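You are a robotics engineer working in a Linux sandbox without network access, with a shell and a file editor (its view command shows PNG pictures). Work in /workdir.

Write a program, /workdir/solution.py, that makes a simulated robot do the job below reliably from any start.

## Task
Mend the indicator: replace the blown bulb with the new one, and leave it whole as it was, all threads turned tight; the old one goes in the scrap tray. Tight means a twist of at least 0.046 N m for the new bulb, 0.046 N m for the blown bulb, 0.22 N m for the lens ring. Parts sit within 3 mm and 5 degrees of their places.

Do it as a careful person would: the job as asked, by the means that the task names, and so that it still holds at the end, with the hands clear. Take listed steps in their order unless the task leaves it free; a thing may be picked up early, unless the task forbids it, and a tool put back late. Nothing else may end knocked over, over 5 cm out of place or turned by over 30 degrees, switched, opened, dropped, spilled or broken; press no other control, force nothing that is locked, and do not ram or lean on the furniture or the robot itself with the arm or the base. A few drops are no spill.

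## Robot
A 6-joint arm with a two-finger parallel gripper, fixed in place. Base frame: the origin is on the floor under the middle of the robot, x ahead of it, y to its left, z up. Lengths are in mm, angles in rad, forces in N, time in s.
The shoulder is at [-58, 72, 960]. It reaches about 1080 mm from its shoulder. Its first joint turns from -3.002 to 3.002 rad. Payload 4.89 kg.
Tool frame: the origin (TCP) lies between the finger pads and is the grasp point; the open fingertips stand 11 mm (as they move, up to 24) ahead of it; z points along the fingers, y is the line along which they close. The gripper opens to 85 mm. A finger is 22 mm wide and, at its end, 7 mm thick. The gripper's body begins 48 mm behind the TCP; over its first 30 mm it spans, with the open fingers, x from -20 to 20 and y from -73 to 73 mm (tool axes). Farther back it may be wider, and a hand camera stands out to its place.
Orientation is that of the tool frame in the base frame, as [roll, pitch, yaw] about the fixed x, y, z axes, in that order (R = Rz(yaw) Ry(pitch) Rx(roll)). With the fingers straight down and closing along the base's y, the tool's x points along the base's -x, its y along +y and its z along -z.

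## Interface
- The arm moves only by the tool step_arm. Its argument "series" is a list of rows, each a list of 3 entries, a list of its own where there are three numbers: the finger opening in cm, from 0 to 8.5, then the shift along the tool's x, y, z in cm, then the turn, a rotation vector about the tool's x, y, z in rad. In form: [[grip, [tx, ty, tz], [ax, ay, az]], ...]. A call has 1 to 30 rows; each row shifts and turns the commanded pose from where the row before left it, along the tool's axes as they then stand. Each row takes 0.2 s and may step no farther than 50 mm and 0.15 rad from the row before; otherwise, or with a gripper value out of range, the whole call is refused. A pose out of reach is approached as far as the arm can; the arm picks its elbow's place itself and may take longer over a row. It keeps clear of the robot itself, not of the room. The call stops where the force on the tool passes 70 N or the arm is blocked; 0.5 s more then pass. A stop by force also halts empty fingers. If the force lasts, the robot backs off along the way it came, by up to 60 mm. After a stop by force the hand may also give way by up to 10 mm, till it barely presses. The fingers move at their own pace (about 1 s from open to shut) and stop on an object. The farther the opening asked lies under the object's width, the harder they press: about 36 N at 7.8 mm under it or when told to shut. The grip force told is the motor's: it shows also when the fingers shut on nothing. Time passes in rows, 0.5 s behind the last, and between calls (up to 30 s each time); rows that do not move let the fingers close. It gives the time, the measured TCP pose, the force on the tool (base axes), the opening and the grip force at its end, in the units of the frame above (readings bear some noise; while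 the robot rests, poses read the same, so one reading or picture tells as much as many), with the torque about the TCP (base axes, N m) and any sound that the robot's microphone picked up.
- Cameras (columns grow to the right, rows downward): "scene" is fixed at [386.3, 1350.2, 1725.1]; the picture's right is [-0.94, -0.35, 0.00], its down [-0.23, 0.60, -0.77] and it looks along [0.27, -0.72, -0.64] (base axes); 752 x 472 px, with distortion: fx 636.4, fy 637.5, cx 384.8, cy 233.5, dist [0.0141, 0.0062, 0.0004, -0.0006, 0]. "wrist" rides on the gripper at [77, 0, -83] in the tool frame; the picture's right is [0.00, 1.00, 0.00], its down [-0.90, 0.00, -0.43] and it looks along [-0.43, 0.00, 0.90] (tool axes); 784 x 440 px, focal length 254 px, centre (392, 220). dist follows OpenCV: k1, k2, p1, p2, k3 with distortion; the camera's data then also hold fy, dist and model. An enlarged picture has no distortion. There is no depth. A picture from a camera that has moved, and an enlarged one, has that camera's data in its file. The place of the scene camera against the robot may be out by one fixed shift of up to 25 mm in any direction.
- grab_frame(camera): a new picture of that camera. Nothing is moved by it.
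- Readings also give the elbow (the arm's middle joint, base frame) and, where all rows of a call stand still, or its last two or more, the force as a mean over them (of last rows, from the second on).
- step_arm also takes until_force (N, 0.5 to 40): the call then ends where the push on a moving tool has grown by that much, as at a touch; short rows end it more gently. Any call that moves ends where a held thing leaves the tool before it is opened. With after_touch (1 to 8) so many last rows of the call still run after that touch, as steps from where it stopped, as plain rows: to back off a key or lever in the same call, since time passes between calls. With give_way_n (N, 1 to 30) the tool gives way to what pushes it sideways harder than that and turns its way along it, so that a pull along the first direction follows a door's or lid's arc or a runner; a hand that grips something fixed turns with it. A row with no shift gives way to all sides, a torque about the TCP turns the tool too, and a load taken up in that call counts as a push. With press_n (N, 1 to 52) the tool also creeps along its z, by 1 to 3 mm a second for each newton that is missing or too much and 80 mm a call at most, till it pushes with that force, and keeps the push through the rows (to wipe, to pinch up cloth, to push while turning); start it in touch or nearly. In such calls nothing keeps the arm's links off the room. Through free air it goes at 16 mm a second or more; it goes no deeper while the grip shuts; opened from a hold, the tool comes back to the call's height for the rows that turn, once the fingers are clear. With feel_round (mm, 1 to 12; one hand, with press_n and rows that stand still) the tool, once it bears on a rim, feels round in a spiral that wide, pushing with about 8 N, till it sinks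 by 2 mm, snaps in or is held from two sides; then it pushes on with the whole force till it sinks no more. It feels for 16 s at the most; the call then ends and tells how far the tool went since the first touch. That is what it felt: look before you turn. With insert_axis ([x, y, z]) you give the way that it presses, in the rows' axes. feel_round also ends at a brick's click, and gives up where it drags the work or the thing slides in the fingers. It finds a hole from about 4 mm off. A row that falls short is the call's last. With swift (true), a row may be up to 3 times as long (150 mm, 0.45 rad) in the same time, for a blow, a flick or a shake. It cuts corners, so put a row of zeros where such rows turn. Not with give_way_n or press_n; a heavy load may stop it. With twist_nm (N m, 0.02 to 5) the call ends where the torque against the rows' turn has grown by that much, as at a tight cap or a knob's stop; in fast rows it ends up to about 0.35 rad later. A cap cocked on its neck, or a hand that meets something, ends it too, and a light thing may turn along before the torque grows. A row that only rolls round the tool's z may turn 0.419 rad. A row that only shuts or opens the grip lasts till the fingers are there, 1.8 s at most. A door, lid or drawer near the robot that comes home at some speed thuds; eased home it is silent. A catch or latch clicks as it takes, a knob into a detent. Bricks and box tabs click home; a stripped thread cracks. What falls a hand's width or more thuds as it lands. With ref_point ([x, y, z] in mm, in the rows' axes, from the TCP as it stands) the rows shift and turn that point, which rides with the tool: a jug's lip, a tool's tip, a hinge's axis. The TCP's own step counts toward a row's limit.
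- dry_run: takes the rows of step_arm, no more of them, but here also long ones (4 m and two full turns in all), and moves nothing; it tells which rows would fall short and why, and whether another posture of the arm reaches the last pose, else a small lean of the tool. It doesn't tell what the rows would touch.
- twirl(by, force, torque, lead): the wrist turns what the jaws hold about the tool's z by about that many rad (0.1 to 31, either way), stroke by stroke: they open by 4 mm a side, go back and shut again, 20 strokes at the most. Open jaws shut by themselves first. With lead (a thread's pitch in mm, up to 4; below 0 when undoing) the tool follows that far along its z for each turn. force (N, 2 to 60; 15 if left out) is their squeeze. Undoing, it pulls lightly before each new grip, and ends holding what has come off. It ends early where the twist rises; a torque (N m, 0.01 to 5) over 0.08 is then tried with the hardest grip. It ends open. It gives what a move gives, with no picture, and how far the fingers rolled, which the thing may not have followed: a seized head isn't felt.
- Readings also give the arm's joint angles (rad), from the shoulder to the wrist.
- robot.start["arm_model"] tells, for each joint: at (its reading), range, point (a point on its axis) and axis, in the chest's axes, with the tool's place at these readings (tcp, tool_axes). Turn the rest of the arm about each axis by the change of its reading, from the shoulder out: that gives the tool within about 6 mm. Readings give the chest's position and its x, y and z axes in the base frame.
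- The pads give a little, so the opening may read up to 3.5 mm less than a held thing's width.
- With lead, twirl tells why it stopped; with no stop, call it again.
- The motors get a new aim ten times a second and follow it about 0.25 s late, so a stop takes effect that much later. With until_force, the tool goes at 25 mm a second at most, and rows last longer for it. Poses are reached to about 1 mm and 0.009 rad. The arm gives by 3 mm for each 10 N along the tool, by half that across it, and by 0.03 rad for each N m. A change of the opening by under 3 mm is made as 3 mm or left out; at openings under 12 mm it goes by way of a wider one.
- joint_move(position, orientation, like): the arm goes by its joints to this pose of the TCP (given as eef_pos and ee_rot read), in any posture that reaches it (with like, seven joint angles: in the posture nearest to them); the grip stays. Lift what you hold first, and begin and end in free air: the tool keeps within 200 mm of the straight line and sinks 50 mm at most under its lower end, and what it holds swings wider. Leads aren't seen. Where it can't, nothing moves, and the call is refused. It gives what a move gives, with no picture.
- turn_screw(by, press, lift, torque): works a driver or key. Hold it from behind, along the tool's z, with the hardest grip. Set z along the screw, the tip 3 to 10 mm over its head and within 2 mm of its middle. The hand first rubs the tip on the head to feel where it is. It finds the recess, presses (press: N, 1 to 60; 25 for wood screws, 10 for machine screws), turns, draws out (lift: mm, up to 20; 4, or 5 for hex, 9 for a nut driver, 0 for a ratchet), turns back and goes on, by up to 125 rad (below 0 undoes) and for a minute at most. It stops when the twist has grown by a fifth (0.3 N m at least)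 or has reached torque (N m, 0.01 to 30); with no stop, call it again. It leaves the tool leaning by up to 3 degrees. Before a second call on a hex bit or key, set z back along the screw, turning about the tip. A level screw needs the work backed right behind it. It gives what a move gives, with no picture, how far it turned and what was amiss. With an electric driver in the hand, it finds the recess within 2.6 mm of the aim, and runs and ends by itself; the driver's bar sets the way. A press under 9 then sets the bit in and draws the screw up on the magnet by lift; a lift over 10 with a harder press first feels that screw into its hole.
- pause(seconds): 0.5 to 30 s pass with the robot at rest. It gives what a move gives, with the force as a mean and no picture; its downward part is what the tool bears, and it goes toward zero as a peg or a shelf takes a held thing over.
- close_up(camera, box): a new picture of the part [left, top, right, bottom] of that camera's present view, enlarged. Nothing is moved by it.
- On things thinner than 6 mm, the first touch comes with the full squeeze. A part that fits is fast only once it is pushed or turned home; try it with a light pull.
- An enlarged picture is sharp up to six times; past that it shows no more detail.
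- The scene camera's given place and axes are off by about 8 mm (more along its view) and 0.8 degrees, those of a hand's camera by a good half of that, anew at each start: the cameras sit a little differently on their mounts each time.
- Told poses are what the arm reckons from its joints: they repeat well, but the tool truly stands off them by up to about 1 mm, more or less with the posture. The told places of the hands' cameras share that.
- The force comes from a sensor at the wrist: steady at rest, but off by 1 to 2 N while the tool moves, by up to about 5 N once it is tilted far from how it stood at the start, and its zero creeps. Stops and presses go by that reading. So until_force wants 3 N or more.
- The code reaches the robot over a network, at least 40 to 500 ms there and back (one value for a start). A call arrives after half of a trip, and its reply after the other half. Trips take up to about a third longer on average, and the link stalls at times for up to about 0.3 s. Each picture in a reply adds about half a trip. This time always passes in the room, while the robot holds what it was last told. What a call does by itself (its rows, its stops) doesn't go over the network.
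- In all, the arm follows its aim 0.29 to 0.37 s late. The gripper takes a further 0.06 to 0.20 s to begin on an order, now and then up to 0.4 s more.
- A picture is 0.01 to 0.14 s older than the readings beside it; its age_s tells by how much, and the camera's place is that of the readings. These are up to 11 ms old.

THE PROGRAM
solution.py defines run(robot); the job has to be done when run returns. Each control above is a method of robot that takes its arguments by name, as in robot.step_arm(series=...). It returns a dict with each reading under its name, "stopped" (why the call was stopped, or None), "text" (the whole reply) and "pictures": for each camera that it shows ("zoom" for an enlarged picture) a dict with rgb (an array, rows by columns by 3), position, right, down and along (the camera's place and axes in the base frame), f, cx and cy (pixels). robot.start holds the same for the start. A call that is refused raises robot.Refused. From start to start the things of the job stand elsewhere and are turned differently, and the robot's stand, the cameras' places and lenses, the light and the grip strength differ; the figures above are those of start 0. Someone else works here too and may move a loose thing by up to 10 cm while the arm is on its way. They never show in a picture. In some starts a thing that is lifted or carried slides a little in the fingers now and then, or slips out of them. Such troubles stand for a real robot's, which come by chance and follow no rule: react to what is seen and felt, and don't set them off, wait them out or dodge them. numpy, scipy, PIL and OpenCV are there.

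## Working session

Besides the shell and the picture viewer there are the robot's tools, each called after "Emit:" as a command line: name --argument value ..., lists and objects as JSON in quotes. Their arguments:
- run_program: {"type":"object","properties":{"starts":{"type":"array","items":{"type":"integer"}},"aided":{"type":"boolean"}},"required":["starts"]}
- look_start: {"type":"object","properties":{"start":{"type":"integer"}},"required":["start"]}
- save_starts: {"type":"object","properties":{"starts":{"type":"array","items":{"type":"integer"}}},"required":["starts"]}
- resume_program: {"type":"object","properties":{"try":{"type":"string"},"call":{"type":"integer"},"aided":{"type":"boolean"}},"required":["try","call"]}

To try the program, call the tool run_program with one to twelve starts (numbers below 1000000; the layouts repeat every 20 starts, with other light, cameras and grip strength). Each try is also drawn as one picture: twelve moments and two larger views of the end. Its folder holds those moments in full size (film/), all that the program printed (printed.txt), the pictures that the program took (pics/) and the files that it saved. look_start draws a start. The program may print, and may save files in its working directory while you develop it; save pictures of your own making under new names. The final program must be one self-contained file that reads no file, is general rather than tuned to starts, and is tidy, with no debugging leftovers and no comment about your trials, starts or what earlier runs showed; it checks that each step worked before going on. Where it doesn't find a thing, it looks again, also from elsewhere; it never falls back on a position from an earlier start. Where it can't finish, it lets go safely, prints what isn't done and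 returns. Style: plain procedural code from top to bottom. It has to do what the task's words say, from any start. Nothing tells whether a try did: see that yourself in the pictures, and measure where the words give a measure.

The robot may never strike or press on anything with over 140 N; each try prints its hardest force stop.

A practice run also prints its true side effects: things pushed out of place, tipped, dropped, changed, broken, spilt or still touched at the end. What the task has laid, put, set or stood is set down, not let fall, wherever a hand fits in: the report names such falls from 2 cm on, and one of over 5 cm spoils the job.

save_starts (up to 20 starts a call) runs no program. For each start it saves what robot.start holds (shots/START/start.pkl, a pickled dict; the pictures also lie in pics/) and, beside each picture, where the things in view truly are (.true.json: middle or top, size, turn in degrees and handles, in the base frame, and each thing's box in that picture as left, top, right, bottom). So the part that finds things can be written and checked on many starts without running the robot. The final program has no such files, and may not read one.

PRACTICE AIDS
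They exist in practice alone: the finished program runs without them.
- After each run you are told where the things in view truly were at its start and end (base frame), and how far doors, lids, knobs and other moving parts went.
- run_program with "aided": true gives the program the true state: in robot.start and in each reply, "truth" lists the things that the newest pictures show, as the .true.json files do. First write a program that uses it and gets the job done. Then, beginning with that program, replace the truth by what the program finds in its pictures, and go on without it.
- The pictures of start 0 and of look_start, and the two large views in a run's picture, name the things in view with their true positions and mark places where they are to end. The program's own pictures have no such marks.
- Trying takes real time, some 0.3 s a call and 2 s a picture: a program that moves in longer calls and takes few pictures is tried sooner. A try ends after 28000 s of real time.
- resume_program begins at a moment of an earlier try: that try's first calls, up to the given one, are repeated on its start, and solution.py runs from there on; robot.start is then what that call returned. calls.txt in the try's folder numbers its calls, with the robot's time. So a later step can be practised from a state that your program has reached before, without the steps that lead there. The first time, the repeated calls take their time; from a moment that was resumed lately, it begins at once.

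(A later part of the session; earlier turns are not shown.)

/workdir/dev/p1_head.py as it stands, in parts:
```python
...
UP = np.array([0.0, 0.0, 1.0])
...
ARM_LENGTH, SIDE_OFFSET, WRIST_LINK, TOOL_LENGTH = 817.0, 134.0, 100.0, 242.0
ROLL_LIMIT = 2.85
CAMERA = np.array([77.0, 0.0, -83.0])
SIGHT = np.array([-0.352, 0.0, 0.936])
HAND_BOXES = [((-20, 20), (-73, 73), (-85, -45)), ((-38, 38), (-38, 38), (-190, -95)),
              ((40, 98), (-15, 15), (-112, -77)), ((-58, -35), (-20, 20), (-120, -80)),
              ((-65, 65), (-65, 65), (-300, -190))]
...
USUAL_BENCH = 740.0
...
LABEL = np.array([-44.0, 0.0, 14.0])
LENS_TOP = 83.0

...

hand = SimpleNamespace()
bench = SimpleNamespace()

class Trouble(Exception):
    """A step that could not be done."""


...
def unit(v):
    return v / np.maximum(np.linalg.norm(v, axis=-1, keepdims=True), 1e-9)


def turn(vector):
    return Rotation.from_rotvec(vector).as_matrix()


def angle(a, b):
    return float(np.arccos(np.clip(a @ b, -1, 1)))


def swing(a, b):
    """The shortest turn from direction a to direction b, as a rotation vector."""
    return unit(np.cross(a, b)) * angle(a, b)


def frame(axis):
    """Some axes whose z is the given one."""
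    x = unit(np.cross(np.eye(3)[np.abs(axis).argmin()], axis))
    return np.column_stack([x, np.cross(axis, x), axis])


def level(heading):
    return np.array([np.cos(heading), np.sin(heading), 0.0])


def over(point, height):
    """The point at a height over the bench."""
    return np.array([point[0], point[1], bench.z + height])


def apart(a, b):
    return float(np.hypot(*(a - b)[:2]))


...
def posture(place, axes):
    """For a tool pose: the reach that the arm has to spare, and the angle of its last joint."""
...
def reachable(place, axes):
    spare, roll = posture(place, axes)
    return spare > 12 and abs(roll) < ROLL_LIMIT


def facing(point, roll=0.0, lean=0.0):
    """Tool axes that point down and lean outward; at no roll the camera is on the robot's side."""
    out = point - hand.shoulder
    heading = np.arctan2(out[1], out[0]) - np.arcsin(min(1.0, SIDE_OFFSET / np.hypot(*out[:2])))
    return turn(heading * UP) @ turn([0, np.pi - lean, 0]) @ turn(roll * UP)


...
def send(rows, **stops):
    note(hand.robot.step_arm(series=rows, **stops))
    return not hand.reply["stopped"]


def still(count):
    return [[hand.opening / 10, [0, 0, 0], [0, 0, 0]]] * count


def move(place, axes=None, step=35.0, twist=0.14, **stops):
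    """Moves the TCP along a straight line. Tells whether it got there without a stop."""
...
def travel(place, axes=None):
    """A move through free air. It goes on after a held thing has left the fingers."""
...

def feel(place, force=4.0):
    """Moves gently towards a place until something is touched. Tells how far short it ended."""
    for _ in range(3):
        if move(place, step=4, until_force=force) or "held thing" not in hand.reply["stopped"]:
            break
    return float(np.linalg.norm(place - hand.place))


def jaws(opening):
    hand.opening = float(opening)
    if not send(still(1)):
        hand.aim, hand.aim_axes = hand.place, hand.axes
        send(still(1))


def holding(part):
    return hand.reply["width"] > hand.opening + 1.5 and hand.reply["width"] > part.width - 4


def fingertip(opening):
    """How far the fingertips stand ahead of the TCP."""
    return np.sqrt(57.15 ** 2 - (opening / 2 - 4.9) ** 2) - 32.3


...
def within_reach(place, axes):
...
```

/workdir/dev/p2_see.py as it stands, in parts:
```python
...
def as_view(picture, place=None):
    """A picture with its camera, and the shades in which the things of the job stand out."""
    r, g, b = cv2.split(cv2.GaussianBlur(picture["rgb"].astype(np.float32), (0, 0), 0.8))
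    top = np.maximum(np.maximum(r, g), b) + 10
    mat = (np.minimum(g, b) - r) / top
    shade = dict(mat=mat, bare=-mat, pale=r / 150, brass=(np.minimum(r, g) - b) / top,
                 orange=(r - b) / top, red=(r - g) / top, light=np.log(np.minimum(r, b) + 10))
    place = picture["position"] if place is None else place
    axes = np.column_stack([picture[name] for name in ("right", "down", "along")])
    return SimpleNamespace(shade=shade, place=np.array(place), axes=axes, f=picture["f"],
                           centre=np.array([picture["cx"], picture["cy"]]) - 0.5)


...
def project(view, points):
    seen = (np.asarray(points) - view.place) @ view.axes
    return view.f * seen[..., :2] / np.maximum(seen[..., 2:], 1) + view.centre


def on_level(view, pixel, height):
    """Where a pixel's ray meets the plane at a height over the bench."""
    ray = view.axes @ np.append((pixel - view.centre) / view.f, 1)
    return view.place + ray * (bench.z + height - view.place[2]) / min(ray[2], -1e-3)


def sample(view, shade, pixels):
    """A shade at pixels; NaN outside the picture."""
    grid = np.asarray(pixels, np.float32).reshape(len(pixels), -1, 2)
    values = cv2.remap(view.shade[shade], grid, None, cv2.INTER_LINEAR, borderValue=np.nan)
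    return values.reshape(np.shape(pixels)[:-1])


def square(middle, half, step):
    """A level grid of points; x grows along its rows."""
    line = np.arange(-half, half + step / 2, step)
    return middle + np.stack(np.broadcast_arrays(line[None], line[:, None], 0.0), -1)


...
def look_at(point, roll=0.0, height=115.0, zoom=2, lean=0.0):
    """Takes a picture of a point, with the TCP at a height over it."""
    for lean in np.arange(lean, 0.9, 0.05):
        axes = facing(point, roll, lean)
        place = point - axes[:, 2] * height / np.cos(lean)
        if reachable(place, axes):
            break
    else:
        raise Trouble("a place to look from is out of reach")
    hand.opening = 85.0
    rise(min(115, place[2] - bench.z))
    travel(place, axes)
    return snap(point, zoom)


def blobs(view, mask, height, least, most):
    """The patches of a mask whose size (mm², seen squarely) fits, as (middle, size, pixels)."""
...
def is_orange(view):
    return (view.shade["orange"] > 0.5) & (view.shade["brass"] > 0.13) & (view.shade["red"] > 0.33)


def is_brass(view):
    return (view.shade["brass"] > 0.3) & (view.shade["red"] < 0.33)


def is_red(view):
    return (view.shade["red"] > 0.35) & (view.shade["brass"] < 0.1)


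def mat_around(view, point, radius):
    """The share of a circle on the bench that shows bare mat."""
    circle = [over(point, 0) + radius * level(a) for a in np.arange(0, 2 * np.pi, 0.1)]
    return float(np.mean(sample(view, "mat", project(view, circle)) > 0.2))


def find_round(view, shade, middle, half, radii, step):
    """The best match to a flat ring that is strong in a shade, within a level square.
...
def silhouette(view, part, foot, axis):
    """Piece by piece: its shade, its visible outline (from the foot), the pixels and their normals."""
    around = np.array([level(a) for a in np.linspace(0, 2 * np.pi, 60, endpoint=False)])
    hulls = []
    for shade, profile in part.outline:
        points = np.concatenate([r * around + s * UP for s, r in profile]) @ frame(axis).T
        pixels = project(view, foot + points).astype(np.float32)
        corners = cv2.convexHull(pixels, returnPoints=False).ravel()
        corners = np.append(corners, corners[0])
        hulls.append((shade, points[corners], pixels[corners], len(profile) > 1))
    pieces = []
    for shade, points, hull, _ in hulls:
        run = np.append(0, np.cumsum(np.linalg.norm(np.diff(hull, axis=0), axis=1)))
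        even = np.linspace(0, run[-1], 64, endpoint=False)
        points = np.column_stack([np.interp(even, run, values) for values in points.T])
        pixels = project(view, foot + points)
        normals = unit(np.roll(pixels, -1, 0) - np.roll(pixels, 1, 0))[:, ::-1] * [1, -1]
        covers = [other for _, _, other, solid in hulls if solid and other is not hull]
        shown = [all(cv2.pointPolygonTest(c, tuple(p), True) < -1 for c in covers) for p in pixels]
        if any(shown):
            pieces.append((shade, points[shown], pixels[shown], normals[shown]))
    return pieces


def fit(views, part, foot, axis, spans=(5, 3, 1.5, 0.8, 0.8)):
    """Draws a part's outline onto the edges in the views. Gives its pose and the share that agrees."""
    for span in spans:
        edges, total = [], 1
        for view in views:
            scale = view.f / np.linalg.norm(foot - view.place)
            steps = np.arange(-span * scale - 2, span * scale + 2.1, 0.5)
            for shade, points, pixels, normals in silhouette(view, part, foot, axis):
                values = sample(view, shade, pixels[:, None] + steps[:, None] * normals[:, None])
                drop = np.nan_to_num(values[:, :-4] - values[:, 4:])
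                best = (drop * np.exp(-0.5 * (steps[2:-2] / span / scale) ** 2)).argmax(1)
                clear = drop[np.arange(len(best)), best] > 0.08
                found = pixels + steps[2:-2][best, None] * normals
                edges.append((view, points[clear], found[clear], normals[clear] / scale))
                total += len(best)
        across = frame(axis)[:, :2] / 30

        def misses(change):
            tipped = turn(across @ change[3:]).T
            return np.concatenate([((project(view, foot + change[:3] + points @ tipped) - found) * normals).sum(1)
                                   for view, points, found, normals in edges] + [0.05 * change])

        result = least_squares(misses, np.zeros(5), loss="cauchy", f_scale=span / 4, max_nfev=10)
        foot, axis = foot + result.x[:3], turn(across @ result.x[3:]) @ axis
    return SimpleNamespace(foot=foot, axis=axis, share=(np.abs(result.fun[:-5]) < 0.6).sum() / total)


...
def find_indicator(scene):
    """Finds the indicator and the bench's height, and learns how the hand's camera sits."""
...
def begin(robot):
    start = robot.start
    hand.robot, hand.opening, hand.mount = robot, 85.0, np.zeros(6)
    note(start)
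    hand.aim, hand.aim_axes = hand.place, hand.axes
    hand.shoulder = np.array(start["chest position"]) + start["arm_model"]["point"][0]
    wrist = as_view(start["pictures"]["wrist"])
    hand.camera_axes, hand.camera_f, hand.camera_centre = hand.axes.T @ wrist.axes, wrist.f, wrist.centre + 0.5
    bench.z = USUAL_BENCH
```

```bash
cd /workdir; python3 - <<'E'
import re
s=open('dev/p1_head.py').read()
s=s.replace('''SIGHT = np.array([-0.352, 0.0, 0.936])
''','')
s=s.replace('ROLL_LIMIT = 2.85','ROLL_LIMIT, STROKE = 2.85, 2.45')
a=s.index('LENS_TOP = 83.0'); b=s.index('hand = SimpleNamespace()')
s=s[:a]+'''HOUSING_TOP, TRAY_FLOOR, TRAY_RIM = 42.0, 4.0, 35.0

# The parts. outline: convex pieces, as the shade that marks each and its (height, radius) profile;
# waist: how far from its foot it is gripped; squeeze: the opening that holds it; seat and entry:
# the height of its foot when it is home and when it rests on its thread; carry: the height of the
# TCP that takes it over the indicator; twist: what it is tightened to, well over what is asked.
CAP = [(0, 7.4), (16, 7.4)]
GLASS = [(16, 8.6), (20, 10), (24, 11.2), (28, 12.1), (32, 12.5), (35, 12.5), (38, 11.8),
         (41.1, 10.7), (44.1, 8.3), (45.5, 5.5), (46.5, 3), (47, 0.3)]
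BULB = dict(shape=CAP + GLASS, width=25, length=47, waist=33.5, squeeze=20, seat=27.5, entry=28.3,
            carry=100, turns=0.25, twist=0.11)
NEW = SimpleNamespace(name="new bulb", outline=[("brass", CAP), ("pale", GLASS)], **BULB)
BLOWN = SimpleNamespace(name="blown bulb", outline=[("brass", CAP), ("dark", GLASS)], **BULB)
FLANGE = [(0, 25), (3, 25)]
DOME = [(3, 22), (29, 21), (33, 20.2), (36, 18.3), (38.5, 15), (40, 9), (41, 1)]
LENS = SimpleNamespace(name="lens", outline=[("orange", FLANGE), ("orange", DOME)], shape=FLANGE + DOME,
                       width=43, length=41, waist=22, squeeze=37, seat=42, entry=42, carry=120)
RING = SimpleNamespace(name="lens ring", outline=[("bare", [(16, 30)]), ("mat", [(16, 23)])],
                       shape=[(0, 30), (16, 30)], width=60, length=16, waist=14, squeeze=51, seat=39,
                       entry=43, carry=115, turns=2, twist=0.33)

'''+s[b:]
s=s.replace('''class Trouble(Exception):
    """A step that could not be done."""
''','''class Trouble(Exception):
    """A step that did not work."""
''')
s=s.replace('''def apart(a, b):''','''def circle(count):
    return np.array([level(a) for a in np.linspace(0, 2 * np.pi, count, endpoint=False)])


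def posed(foot, axis):
    return SimpleNamespace(foot=foot, axis=axis)


def surface(profile, pose):
    """Points on a solid of revolution."""
    return pose.foot + np.concatenate([r * circle(60) + s * UP for s, r in profile]) @ frame(pose.axis).T


def apart(a, b):''')
a=s.index('def feel(place'); b=s.index('def jaws(')
s=s[:a]+'''def feel(place, force=4.0, step=4.0):
    """Moves gently towards a place. Tells whether something was touched on the way."""
    for _ in range(3):
        if move(place, step=step, until_force=force):
            return False
        if "held thing" not in hand.reply["stopped"]:
            break
    return True


'''+s[b:]
open('dev/p1_head.py','w').write(s)

s=open('dev/p2_see.py').read()
s=s.replace('''pale=r / 150, brass=(np.minimum(r, g) - b) / top,
                 orange=(r - b) / top, red=(r - g) / top, light=np.log(np.minimum(r, b) + 10))''','''pale=r / 150, dark=-np.log(top) / 2,
                 brass=(np.minimum(r, g) - b) / top, orange=(r - b) / top, red=(r - g) / top,
                 light=np.log(np.minimum(r, b) + 10))''')
s=s.replace('''    hand.opening = 85.0
    rise(min''','''    rise(min''')
s=s.replace('''    circle = [over(point, 0) + radius * level(a) for a in np.arange(0, 2 * np.pi, 0.1)]
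    return float(np.mean(sample(view, "mat", project(view, circle)) > 0.2))''','''    return float(np.mean(sample(view, "mat", project(view, over(point, 0) + radius * circle(60))) > 0.2))''')
s=s.replace('''    around = np.array([level(a) for a in np.linspace(0, 2 * np.pi, 60, endpoint=False)])
''','')
s=s.replace('''        points = np.concatenate([r * around + s * UP for s, r in profile]) @ frame(axis).T
''','''        points = surface(profile, posed(0, axis))
''')
s=s.replace('''def fit(views, part, foot, axis, spans=(5, 3, 1.5, 0.8, 0.8)):
    """Draws a part's outline onto the edges in the views. Gives its pose and the share that agrees."""
''','''def fit(views, part, pose, spans=(5, 3, 1.5, 0.8, 0.8)):
    """Draws a part's outline onto the edges in the views. Gives its pose and the share that agrees."""
    foot, axis = pose.foot, pose.axis
''')
s=s.replace('''    bench.z = USUAL_BENCH
''','''    bench.z, bench.top = USUAL_BENCH, LENS.seat + LENS.length
''')
open('dev/p2_see.py','w').write(s)
s=open('dev/p1_head.py').read()
s=s.replace('''    return np.array([level(a) for a in np.linspace(0, 2 * np.pi, count, endpoint=False)])''','''    angles = np.linspace(0, 2 * np.pi, count, endpoint=False)
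    return np.column_stack([np.cos(angles), np.sin(angles), 0 * angles])''')
open('dev/p1_head.py','w').write(s)
E
cat > dev/p3_find.py <<'E'
# ---------------------------------------------------------------- finding the loose things

def on_plate(points):
    return (points - bench.middle) @ bench.axes


def overview(attempt=0):
    """A picture of the whole work place; each attempt takes it from elsewhere."""
    side, roll = ((0, 0), (150, 0.6), (-150, -0.6), (0, 1.6))[attempt % 4]
    return look_at(bench.middle + bench.axes @ [-40, side, 0], roll, height=280, zoom=1)


def free_room(views, middle):
    """A function that tells how far points stand, sideways, from the things on the bench.

    Room is free where some view shows the mat behind it. What is tall behind the indicator is the card.
    """
    grid = square(over(middle, 0), 330, 2)
    back, side, _ = np.moveaxis(on_plate(grid), -1, 0)
    plate = (np.abs(back) < 55) & (np.abs(side) < 65)
    fixed = np.select([np.hypot(back, side) < 30, (np.abs(back) < 31) & (np.abs(side) < 47)], [bench.top, 25], 17)
    taken, layers = np.ones(plate.shape, bool), []
    for height in range(0, 92, 4):
        if height < 46:
            for view in views:
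                taken &= ~(sample(view, "mat", project(view, grid + height * UP)) > 0.2)
        else:
            taken &= back > 100
        free = ~np.where(plate, fixed > height, taken)
        layers.append(2 * cv2.distanceTransform(free.astype(np.uint8), cv2.DIST_L2, 5))
    layers = np.array(layers)

    def room(points):
        cells = np.round((points - grid[0, 0] - 3 * UP) / [2, 2, 4]).astype(int)[..., ::-1]
        return layers[tuple(np.moveaxis(np.clip(cells, 0, np.array(layers.shape) - 1), -1, 0))]

    return room


def free_spot(room):
    """The nearest place on the robot's side of the indicator that has bare mat all round."""
    places = square(bench.middle, 260, 10).reshape(-1, 3)
    places = places[(on_plate(places)[:, 0] < -60) & np.array([330 < apart(p, hand.shoulder) < 850 for p in places])]
    return places[(5 * np.minimum(room(places), 70) - np.linalg.norm(places - bench.middle, axis=1)).argmax()]


def spot(part, view, middle, half):
    """Places around a middle that look like the ring, the lens or a bulb's cap; the nearest first."""
    if part is RING:
        place, match = find_round(view, "bare", over(middle, RING.length), half, (23, 30, 36), 1.5)
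        return [place] if match > 0.55 else []
    found = blobs(view, is_orange(view), 22, 700, 4000) if part is LENS else blobs(view, is_brass(view), 10, 40, 420)
    return sorted((place for place, _, _ in found if apart(place, middle) < half and mat_around(view, place, 80) > 0.3),
                  key=lambda place: apart(place, middle))


def guesses(part, place):
    """The ways in which a part can rest with its spotted feature at a place."""
    if part is RING:
        return [posed(place - RING.length * UP, UP)]
    mark, rise = (20, -0.1) if part is LENS else (8, 0.1)
    axes = [UP, *unit(circle(12) + rise * UP)]
    return [posed(place - mark * axis, axis) for axis in axes]


def best_fit(views, part, poses):
    rough = sorted((fit(views, part, pose, (8, 4, 2)) for pose in poses), key=lambda pose: -pose.share)
    return max((fit(views, part, pose) for pose in rough[:3]), key=lambda pose: pose.share)


def locate(part):
    """Finds a loose part. Gives its pose and the free room around it."""
    hand.opening = 85.0
    for attempt in range(4):
        wide = overview(attempt)
        for place in spot(part, wide, bench.middle, 420)[:4]:
            views, seen = [], []
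            for roll in (0, 2, -2):
                views.append(look_at(place, roll + 0.2 * attempt, height=100))
                seen += spot(part, views[-1], place, 60)[:1]
            if len(seen) < 2:
                continue
            pose = best_fit(views, part, guesses(part, np.mean(seen, axis=0)))
            if pose.share > 0.55:
                for view in views:
                    outline = project(view, surface([(s, r + 1.5) for s, r in part.shape], pose))
                    cv2.fillConvexPoly(view.shade["mat"], cv2.convexHull(outline.astype(np.int32)), 1.0)
                return pose, free_room(views + [wide], pose.foot)
    raise Trouble(f"the {part.name} was not found")


def spot_tray(view):
    """The middle of the scrap tray's floor and the tray's outline in the picture, or None."""
    trays = blobs(view, is_red(view), 20, 5000, 25000)
    if not trays:
        return None
    outline = cv2.convexHull(max(trays, key=lambda blob: blob[1])[2].astype(np.int32))
    rim = np.array([on_level(view, pixel, TRAY_RIM)[:2] for pixel in outline[:, 0]], np.float32)
    return over(cv2.minAreaRect(rim)[0], TRAY_FLOOR), outline


def locate_tray():
    """Finds the tray. Gives the middle of its floor, whether a dark bulb lies in it, and the free room."""
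    for attempt in range(4):
        wide = overview(attempt)
        rough = spot_tray(wide)
        view = rough and look_at(rough[0], height=190, zoom=1.5)
        tray = view and spot_tray(view)
        if tray:
            inside = cv2.fillConvexPoly(np.zeros(view.shade["red"].shape, np.uint8), tray[1], 1) > 0
            filled = bool(blobs(view, inside & (view.shade["red"] < 0.2), 15, 250, 1000))
            return tray[0], filled, free_room([wide, view], tray[0])
    raise Trouble("the scrap tray was not found")


E
cat > dev/p4_hand.py <<'E'
# ---------------------------------------------------------------- taking and setting down

def box_points(boxes, step):
    return np.concatenate([np.stack(np.meshgrid(*[np.linspace(a, b, 2 + int(abs(b - a) / step)) for a, b in box]), -1)
                           .reshape(-1, 3) for box in boxes])


def crowding(room, places, axes, opening):
    """For each of some tool poses: by how much the fingers and the hand lack room."""
    tip, inner = fingertip(opening), opening / 2
    fingers = [((-11, 11), (side * inner, side * (inner + thickness)), depth) for side in (-1, 1)
               for thickness, depth in ((7, (tip - 7, tip)), (13, (-15, tip - 7)), (30, (-45, -15)))]
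    lack = 0
    for points, margin, floor in ((box_points(fingers, 6), 7, 0), (box_points(HAND_BOXES, 18), 16, 15)):
        points = np.array(places)[:, None] + points @ np.array(axes).transpose(0, 2, 1)
        gaps = np.where(points[..., 2] > bench.z + floor, room(points), 0)
        lack += np.maximum(1 - gaps.min(axis=1) / margin, 0) ** 2 + np.sqrt(np.mean(gaps == 0, axis=1)) * 5
    return lack


def grip_place(centre, axes, width):
    """The TCP that puts the pads on a point while the fingers' lowest corner clears the bench."""
    inset = (centre[2] - bench.z - 1.5) / (abs(axes[2, 0]) + abs(axes[2, 2]))
    return centre + axes @ [np.sign(axes[2, 0]) * max(11 - inset, 0), 0, min(inset, 12) - fingertip(width)]


def plan_grip(part, pose, room):
    """The best grip with level jaws, as (place, axes, width).

    A grip from which the part can be stood up is worth most; a bulb may also be taken end to end.
    """
    lying = abs(pose.axis[2]) < 0.7
    along = unit(pose.axis * [1, 1, 0])
    best, least = None, np.inf
    for across in circle(48) @ turn(np.arctan2(along[1], along[0]) * UP).T:
        skew = abs(across @ along) * lying
        if skew < 0.4:
            centre, width, penalty = pose.foot + part.waist * pose.axis, part.width, 2 * skew
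        elif skew > 0.999 and part in (NEW, BLOWN):
            centre, width, penalty = pose.foot + part.length / 2 * pose.axis, part.length + 1, 2
        else:
            continue
        for lean in np.linspace(-0.8, 0.8, 17):
            ahead = turn(lean * across) @ -UP
            axes = np.column_stack([np.cross(across, ahead), across, ahead])
            place = grip_place(centre, axes, width)
            if not (reachable(place, axes) and reachable(place + 60 * UP, axes)):
                continue
            tilt = angle(ahead, -pose.axis)
            cost = penalty + 0.1 * abs(posture(place, axes)[1]) + 2 * lying * (axes[:, 0] @ along > 0.5)
            if part is BLOWN or tilt > MOST_TILT[lying]:
                cost += 3 + abs(lean)
            else:
                cost += tilt + 2 * max(abs(lean) - 0.7, 0)
            if cost < least:
                cost += 10 * crowding(room, [place], [axes], width + 9)[0]
                if cost < least:
                    best, least = (place, axes, width), cost
    if best is None:
        raise Trouble(f"the {part.name} is out of reach")
    return best


def close_on(part, pose, width):
    """Shuts the fingers on a part and notes how it sits in the hand."""
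    hand.held = posed(hand.axes.T @ (pose.foot - hand.place), hand.axes.T @ pose.axis)
    jaws(width - (part.width - part.squeeze))
    send(still(2))
    if abs(hand.reply["width"] - width + 0.5) > 3:
        let_go()
        raise Trouble(f"the fingers did not close on the {part.name}")


def let_go(height=115):
    """Opens the fingers a little and takes them clear."""
    jaws(min(85, max(hand.reply["width"], hand.opening) + 10))
    rise(height)


def pick(part):
    """Takes a loose part and lifts it. Gives the free room as it was seen."""
    pose, room = locate(part)
    place, axes, width = plan_grip(part, pose, room)
    hand.opening = width + 9
    travel(*within_reach(over(place, 110), axes))
    travel(over(place, max(place[2] - bench.z + 50, 70)), axes)
    if fit([snap(pose.foot, 2)], part, pose, (0.8,)).share < 0.3:
        raise Trouble(f"the {part.name} is no longer where it was seen")
    if feel(place, 5):
        rise(115)
        raise Trouble(f"the fingers met something on their way to the {part.name}")
    close_on(part, pose, width)
    travel(place + 25 * UP)
    rise(part.carry)
    return room


def still_held(part):
    if not holding(part):
        raise Trouble(f"the {part.name} slipped out of the fingers")


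def inspect(part, place):
    """Measures how the held part sits in the fingers, against the bare mat at a place."""
    still_held(part)
    axes = facing(place)
    travel(over(place, part.carry) + 50 * axes[:, 0], axes)
    still_held(part)
    pose = posed(hand.place + hand.axes @ hand.held.foot, hand.axes @ hand.held.axis)
    view = snap(pose.foot + part.length / 2 * pose.axis, 2)
    found = fit([view], part, pose)
    if found.share < 0.6:
        waist = pose.foot + part.waist * pose.axis
        tipped = [turn(tip * hand.axes[:, 1]) @ pose.axis for tip in (0, -0.3, 0.3, -0.6, 0.6)]
        found = best_fit([view], part, [posed(waist - part.waist * axis - drop * UP, axis)
                                        for axis in tipped for drop in (0, 6)])
    if found.share > 0.35:
        hand.held = posed(hand.axes.T @ (found.foot - hand.place), hand.axes.T @ found.axis)


def upright():
    """Tool axes with which the held part stands upright."""
    return turn(swing(hand.aim_axes @ hand.held.axis, UP)) @ hand.aim_axes


def lying(slope):
    """Tool axes with which the held part's axis rises by a slope, with as little lean as that takes."""
    def miss(axes):
        return abs(np.arcsin(axes[2] @ hand.held.axis) - slope) - 0.1 * axes[2, 0] + 0.2 * abs(axes[2, 0])

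    return min((facing(hand.aim, lean=lean) for lean in np.arange(-0.85, 0.86, 0.02)), key=miss)


def plan_put(part, place, axes, room):
    """The tool pose, of any heading, that sets the held part's lowest point on a place."""
    poses = []
    for heading in np.arange(0, 2 * np.pi, np.pi / 12):
        turned = turn(heading * UP) @ axes
        points = surface(part.shape, hand.held) @ turned.T
        pose = place - [*points.mean(axis=0)[:2], points[:, 2].min()], turned
        if reachable(*pose) and reachable(over(pose[0], part.carry), turned):
            poses.append(pose)
    if not poses:
        raise Trouble(f"the place for the {part.name} is out of reach")
    costs = 10 * crowding(room, *zip(*poses), part.width + 10) + [0.1 * abs(posture(*pose)[1]) for pose in poses]
    return poses[costs.argmin()]


def lower(part, place, axes, careful=8.0):
    """Lowers the held part till it bears, slowly over the last mm. Tells how far over the place that is."""
    travel(over(place, max(part.carry, place[2] - bench.z + careful)), axes)
    still_held(part)
    touched = feel(place + careful * UP) or feel(place - 5 * UP, step=1)
    still_held(part)
    return hand.place[2] - place[2] if touched else -5.0


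def set_down(part, place, axes, room):
    high = lower(part, *plan_put(part, place, axes, room))
    if high > 12:
        rise(part.carry)
        raise Trouble(f"something is in the way of the {part.name}")
    let_go()


E
cat > dev/p5_job.py <<'E'
# ---------------------------------------------------------------- work on the indicator

def twist():
    """The torque with which the tool tightens."""
    return hand.reply["torque"][2]


def grip_fitted(part, foot_height, roll=0.0):
    """Takes hold, from above, of a part that sits on the indicator."""
    foot = over(bench.middle, foot_height)
    axes = facing(foot, roll)
    place = grip_place(foot + part.waist * UP, axes, part.width)
    hand.opening = part.width + 11.0
    if apart(hand.aim, place) > 3:
        rise(115)
        travel(over(place, 115), axes)
    travel(over(place, hand.aim[2] - bench.z), axes)
    if feel(place, 5):
        rise(115)
        raise Trouble(f"the fingers met something on their way to the {part.name}")
    close_on(part, posed(foot, UP), part.width)


def is_fast():
    """Tries the held part with a light pull; a part that is fast is left where it was."""
    place = hand.aim
    if not feel(place + 7 * UP, 6, step=1):
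        return False
    travel(place)
    return True


def unscrew(part):
    """Turns a part out of its thread, and ends holding it."""
    height, stroke = part.seat, min(STROKE, np.pi * part.turns + 0.5)
    for _ in range(int(part.turns * np.pi / stroke) + 4):
        grip_fitted(part, height, stroke)
        lift = min((part.entry - part.seat) * stroke / np.pi / part.turns, part.entry - height)
        height += lift
        travel(hand.aim + lift * UP, facing(bench.middle, -stroke))
        if height > part.entry - 0.1 and not is_fast():
            return
        jaws(part.width + 11)
    rise(115)
    raise Trouble(f"the {part.name} does not come loose")


def screw_tight(part):
    """Turns a part that rests on its thread until it takes the full twist."""
    lead = (part.entry - part.seat) / part.turns / (2 * np.pi)
    stroke, turned = min(STROKE, np.pi * part.turns + 0.8), 0.0
    for _ in range(int(part.turns * np.pi / stroke) + 4):
        grip_fitted(part, max(part.entry - lead * turned, part.seat), -stroke)
        travel(hand.aim - 1.5 * UP)
        first = posture(hand.place, hand.axes)[1]
        free = move(hand.aim - 2 * stroke * lead * UP, facing(bench.middle, stroke), twist=0.08, twist_nm=part.twist)
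        turned += posture(hand.place, hand.axes)[1] - first
        for _ in range(0 if free else 10):
            send(still(2))
            if twist() >= part.twist:
                break
            travel(hand.aim, hand.aim_axes @ turn(0.03 * UP))
        if twist() >= part.twist and is_fast():
            let_go()
            return turned / (2 * np.pi)
        jaws(part.width + 11)
    rise(115)
    raise Trouble(f"the {part.name} does not turn tight")


def fetch(part):
    """Picks a part up so that it can be fitted, if need be by way of a free spot."""
    for _ in range(4):
        room = pick(part)
        slope = np.arcsin(hand.axes[2] @ hand.held.axis)
        place = free_spot(room)
        inspect(part, place)
        tilt = angle(hand.held.axis, -UP)
        if tilt < (0.85 if part is NEW else 0.3):
            return room
        set_down(part, place, upright() if tilt < 1 and part is not NEW else lying(slope), room)
    raise Trouble(f"the {part.name} could not be taken the right way round")


def put_on(part):
    """Fetches a part and lets it rest on its place on the indicator."""
    room = fetch(part)
    for shift in (0, 0, 1.5, -1.5, 3, -3):
        place, axes = plan_put(part, over(bench.middle, part.entry), upright(), room)
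        place = place + shift * unit(axes[:, 0] * [1, 1, 0])
        high = lower(part, place, axes, careful=max(bench.top - part.entry, 0) + 6)
        if abs(high) < 3:
            let_go()
            return
        rise(part.carry)
        inspect(part, free_spot(room))
    raise Trouble(f"the {part.name} does not go on")


def take_off(part):
    room = free_room([overview()], bench.middle)
    if part is RING:
        unscrew(part)
    else:
        grip_fitted(part, part.seat)
    feel(over(hand.aim, part.carry), 8)
    bench.top = LENS.seat + LENS.length if part is RING else BLOWN.seat + BLOWN.length
    place = free_spot(room)
    inspect(part, place)
    set_down(part, place, upright(), room)


def scrap_blown():
    tray, _, room = locate_tray()
    unscrew(BLOWN)
    rise(BLOWN.carry)
    bench.top = HOUSING_TOP
    still_held(BLOWN)
    set_down(BLOWN, tray, lying(0.7), room)
    hand.opening = 85.0
    if not locate_tray()[1]:
        raise Trouble("the blown bulb is not in the tray")


def fit_new():
    put_on(NEW)
    bench.top = NEW.seat + NEW.length
    screw_tight(NEW)


def fit_lens():
    put_on(LENS)
    bench.top = LENS.seat + LENS.length


def fit_ring():
    put_on(RING)
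    screw_tight(RING)


def run(robot):
    begin(robot)
    find_indicator(as_view(robot.start["pictures"]["scene"]))
    take_off(RING)
    take_off(LENS)
    scrap_blown()
    fit_new()
    fit_lens()
    fit_ring()
    rise(200)
E
sed -i 's/^ROLL_LIMIT, STROKE = 2.85, 2.45/ROLL_LIMIT, STROKE = 2.85, 2.45\nMOST_TILT = (0.8, 0.8)/' dev/p1_head.py
cat > dev/dbg.py <<'E'


# ======== debug tail
import functools, time as _time
np.set_printoptions(precision=1, suppress=True, linewidth=200)
_depth = [0]
def _fmt(x):
    if isinstance(x, SimpleNamespace):
        if hasattr(x, 'name'): return x.name
        if hasattr(x, 'foot'): return 'P(%s %s%s)' % (x.foot, np.array2string(x.axis, precision=3), ' q%.2f' % x.share if hasattr(x, 'share') else '')
        return 'view'
    if isinstance(x, np.ndarray):
        if x.shape == (3, 3): return 'z' + np.array2string(x[:, 2], precision=2) + 'x' + np.array2string(x[:, 0], precision=2)
        return str(x) if x.size < 8 else 'arr'
    if isinstance(x, (list, tuple)): return '(' + ', '.join(map(_fmt, x)) + ')' if len(x) < 6 else '[%d]' % len(x)
    if isinstance(x, float): return '%.2f' % x
    if callable(x): return 'fn'
    return str(x)
def _state():
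    r = hand.reply
    return '@%s t%.0f w%.1f F%s T%.2f' % (hand.place, r['t'], r['width'], np.array(r['ft_force']), r['torque'][2])
def _wrap(name, before=False):
    f = globals()[name]
    @functools.wraps(f)
    def g(*a, **k):
        if before: print('  ' * _depth[0] + '>', name, *map(_fmt, a))
        _depth[0] += before
        try: out = f(*a, **k)
        except Trouble as e:
            print('  ' * _depth[0] + '!!', name, e, _state()); raise
        finally: _depth[0] -= before
        print('  ' * _depth[0] + name, *([] if before else map(_fmt, a)), '->', _fmt(out), _state())
        return out
    globals()[name] = g
for _n in 'find_indicator take_off scrap_blown fit_new fit_lens fit_ring put_on fetch pick unscrew screw_tight set_down'.split():
    if _n in globals(): _wrap(_n, True)
for _n in 'locate locate_tray plan_grip close_on lower is_fast free_spot'.split():
    if _n in globals(): _wrap(_n)
_note = note
_calls = [0]
def note(reply):
    _note(reply)
    extra = [l for l in reply.get('text', '').split('\n') if l.startswith(('sound', 'heard'))]
    st = reply.get('stopped')
    if extra or (st and 'as much as was asked' not in st): print('  ' * _depth[0] + '*', (st or '')[:110], extra, _state())
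_snap = snap
_last = {}
def snap(point=None, zoom=1):
    v = _snap(point, zoom); _last['view'] = v
    return v
def _truth(name):
    for t in _last.get('truth', []):
        if t['name'].endswith(name) and 'centre' in t: return t
class _Robot:
    def __init__(s, r): s.r = r; s.start = r.start; s.Refused = r.Refused
    def __getattr__(s, n):
        def f(**k):
            out = getattr(s.r, n)(**k); _calls[0] += 1
            if out.get('pictures'):
                _last['truth'] = out.get('truth', []); _last['pic'] = list(out['pictures'].values())[0]; _last['n'] = _calls[0]
            return out
        return f
def _versus(part, pose):
    t = _truth(part.name)
    if t: print('  ' * _depth[0] + '   truth', part.name, 'err', pose.foot + (part.length / 2 - (0.8 if 'bulb' in part.name else 0)) * pose.axis - t['centre'], 'tilt %.1f vs %s' % (np.degrees(angle(pose.axis, UP)), t['tilt']))
_inspect = inspect
def inspect(part, place):
    old = hand.held
    _inspect(part, place)
    print('  ' * _depth[0] + 'inspect #%d' % _last['n'], part.name, _fmt(old), '->', _fmt(hand.held), 'q%.2f' % _last['fit'].share)
    _versus(part, posed(hand.place + hand.axes @ hand.held.foot, hand.axes @ hand.held.axis))
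_locate = locate
def locate(part):
    out = _locate(part); _versus(part, out[0]); return out
_fit = fit
def fit(*a, **k):
    out = _last['fit'] = _fit(*a, **k)
    if len(a) > 3 and a[3] == (0.8,): print('  ' * _depth[0] + 'check #%d q%.2f' % (_last['n'], out.share))
    return out
_run = run
def run(robot):
    try: _run(_Robot(robot))
    except Trouble as e: print('TROUBLE', e)
    print('mount', hand.mount, 'bench', bench.middle, 'calls', _calls[0], 'cpu %.0f' % _time.process_time())
E
cat > build.sh <<'E'
#!/bin/bash
cd /workdir; cat dev/p1_head.py dev/p2_see.py dev/p3_find.py dev/p4_hand.py dev/p5_job.py > dev/sol.py
if [ "$1" = final ]; then cp dev/sol.py solution.py; else cat dev/sol.py dev/dbg.py > solution.py; fi
python3 -m py_compile solution.py
E
chmod +x build.sh; ./build.sh; python3 -m pyflakes dev/sol.py
```

```text
python3.13: No module named pyflakes
```

Emit:
run_program --starts '[3]' --aided true

```text
start 3: the program crashed; ended at 239 s after 93 calls; force stops 0; side effects: none; picture: runs/013_start3/film.png
truly, at the start (base frame, mm): indicator lens middle [700.0, 300.0, 802.0], turned -90.0 degrees; new bulb middle [801.0, 410.0, 751.0], turned -152.0 degrees; lens ring middle [700.0, 300.0, 787.0], turned -90.0 degrees; scrap tray top [720.0, 60.0, 744.0], turned -90.0 degrees; scrap tray middle [720.0, 60.0, 757.0], turned -90.0 degrees
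truly, at the end (base frame, mm): indicator lens middle [590.0, 189.0, 760.0], turned -98.0 degrees; new bulb middle [801.0, 410.0, 751.0], turned -152.0 degrees; lens ring middle [567.0, 299.0, 748.0], turned -105.0 degrees; blown bulb middle [716.0, 67.0, 754.0], turned -136.0 degrees; scrap tray top [720.0, 60.0, 744.0], turned -90.0 degrees; spare holder middle [710.0, 490.0, 754.0], turned -90.0 degrees; leaflet middle [993.0, 295.0, 873.0], turned -85.0 degrees; scrap tray middle [720.0, 60.0, 757.0], turned -90.0 degrees
 -0.8] T0.01
  > unscrew blown bulb
    close_on blown bulb P([700.2 299.6 768.4] [0. 0. 1.]) 25 -> None @[700.6 299.4 813.7] t186 w24.4 F[ 0.2 -0.4  0.1] T0.03
    is_fast -> False @[700.8 300.1 820. ] t194 w24.4 F[ 0.6 -0.4 -0.6] T0.00
  unscrew -> None @[700.8 300.1 820. ] t194 w24.4 F[ 0.6 -0.4 -0.6] T0.00
  > set_down blown bulb [718.1  59.3 744.9] z[-0.73 -0.18 -0.66]x[-0.64 -0.16  0.75] fn
    lower blown bulb [725.8  51.4 779.7] z[-0.52  0.54 -0.66]x[-0.46  0.47  0.75] -> -0.88 @[725.6  50.5 778.8] t208 w24.4 F[ 0.9  0.9 -0.4] T0.11
  set_down -> None @[725.8  50.6 855.7] t212 w34.0 F[ 1.1  1.  -1.4] T0.10
  locate_tray -> ([718.3  59.5 744.9], True, fn) @[716.8  66.7 934.4] t218 w85.1 F[ 1.1 -0.3  0.3] T0.02
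scrap_blown -> None @[716.8  66.7 934.4] t218 w85.1 F[ 1.1 -0.3  0.3] T0.02
> fit_new
  > put_on new bulb
    > fetch new bulb
      > pick new bulb
        locate new bulb -> (P([781.1 418.3 747.5] [ 0.911 -0.384  0.151] q0.98), fn) @[786.7 414.9 850.4] t239 w85.1 F[ 0.3 -0.8 -1.8] T0.01
           truth new bulb err [ 0.8 -0.4 -0. ] tilt 81.3 vs 81
Traceback (most recent call last):
  File "solution.py", line 990, in run
    try: _run(_Robot(robot))
         ~~~~^^^^^^^^^^^^^^^
  File "solution.py", line 905, in run
    fit_new()
    ~~~~~~~^^
  File "solution.py", line 936, in g
    try: out = f(*a, **k)
               ~^^^^^^^^^
  File "solution.py", line 884, in fit_new
    put_on(NEW)
    ~~~~~~^^^^^
  File "solution.py", line 936, in g
    try: out = f(*a, **k)
               ~^^^^^^^^^
  File "solution.py", line 845, in put_on
    room = fetch(part)
  File "solution.py", line 936, in g
    try: out = f(*a, **k)
               ~^^^^^^^^^
  File "solution.py", line 832, in fetch
    room = pick(part)
  File "solution.py", line 936, in g
    try: out = f(*a, **k)
               ~^^^^^^^^^
  File "solution.py", line 676, in pick
    place, axes, width = plan_grip(part, pose, room)
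                         ~~~~~~~~~^^^^^^^^^^^^^^^^^^
  File "solution.py", line 936, in g
    try: out = f(*a, **k)
               ~^^^^^^^^^
  File "solution.py", line 644, in plan_grip
    if part is BLOWN or tilt > MOST_TILT[lying]:
                               ~~~~~~~~~^^^^^^^
TypeError: tuple indices must be integers or slices, not numpy.bool
```

```bash
cd /workdir; sed -i 's/^MOST_TILT = (0.8, 0.8)/MOST_TILT = 0.8/' dev/p1_head.py; sed -i 's/MOST_TILT\[lying\]/MOST_TILT/' dev/p4_hand.py
python3 - <<'E'
s=open('dev/dbg.py').read()
s=s.replace("_depth = [0]\n","""_depth = [0]
import builtins as _b
_log = open('log.txt', 'w', buffering=1)
def print(*a): _b.print(*a, file=_log)
""",1)
s=s.replace("except Trouble as e: print('TROUBLE', e)","except Trouble as e: print('TROUBLE', e); _b.print('TROUBLE', e)")
open('dev/dbg.py','w').write(s)
E
./build.sh
```

```text
(no output)
```

Emit:
run_program --starts '[3]' --aided true

```text
start 3: the program ran to its end; ended at 577 s after 231 calls; force stops 0; side effects: rw ring is still touched; picture: runs/014_start3/film.png
truly, at the start (base frame, mm): indicator lens middle [700.0, 300.0, 802.0], turned -90.0 degrees; new bulb middle [801.0, 410.0, 751.0], turned -152.0 degrees; lens ring middle [700.0, 300.0, 787.0], turned -90.0 degrees; scrap tray top [720.0, 60.0, 744.0], turned -90.0 degrees; scrap tray middle [720.0, 60.0, 757.0], turned -90.0 degrees
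truly, at the end (base frame, mm): indicator lens middle [700.0, 299.0, 802.0], turned 3.0 degrees; lens ring middle [527.0, 287.0, 832.0], turned -106.0 degrees; blown bulb middle [716.0, 66.0, 754.0], turned -134.0 degrees; scrap tray top [720.0, 60.0, 744.0], turned -90.0 degrees; spare holder middle [710.0, 490.0, 754.0], turned -90.0 degrees; scrap tray middle [720.0, 60.0, 757.0], turned -90.0 degrees
TROUBLE the lens ring does not go on
```

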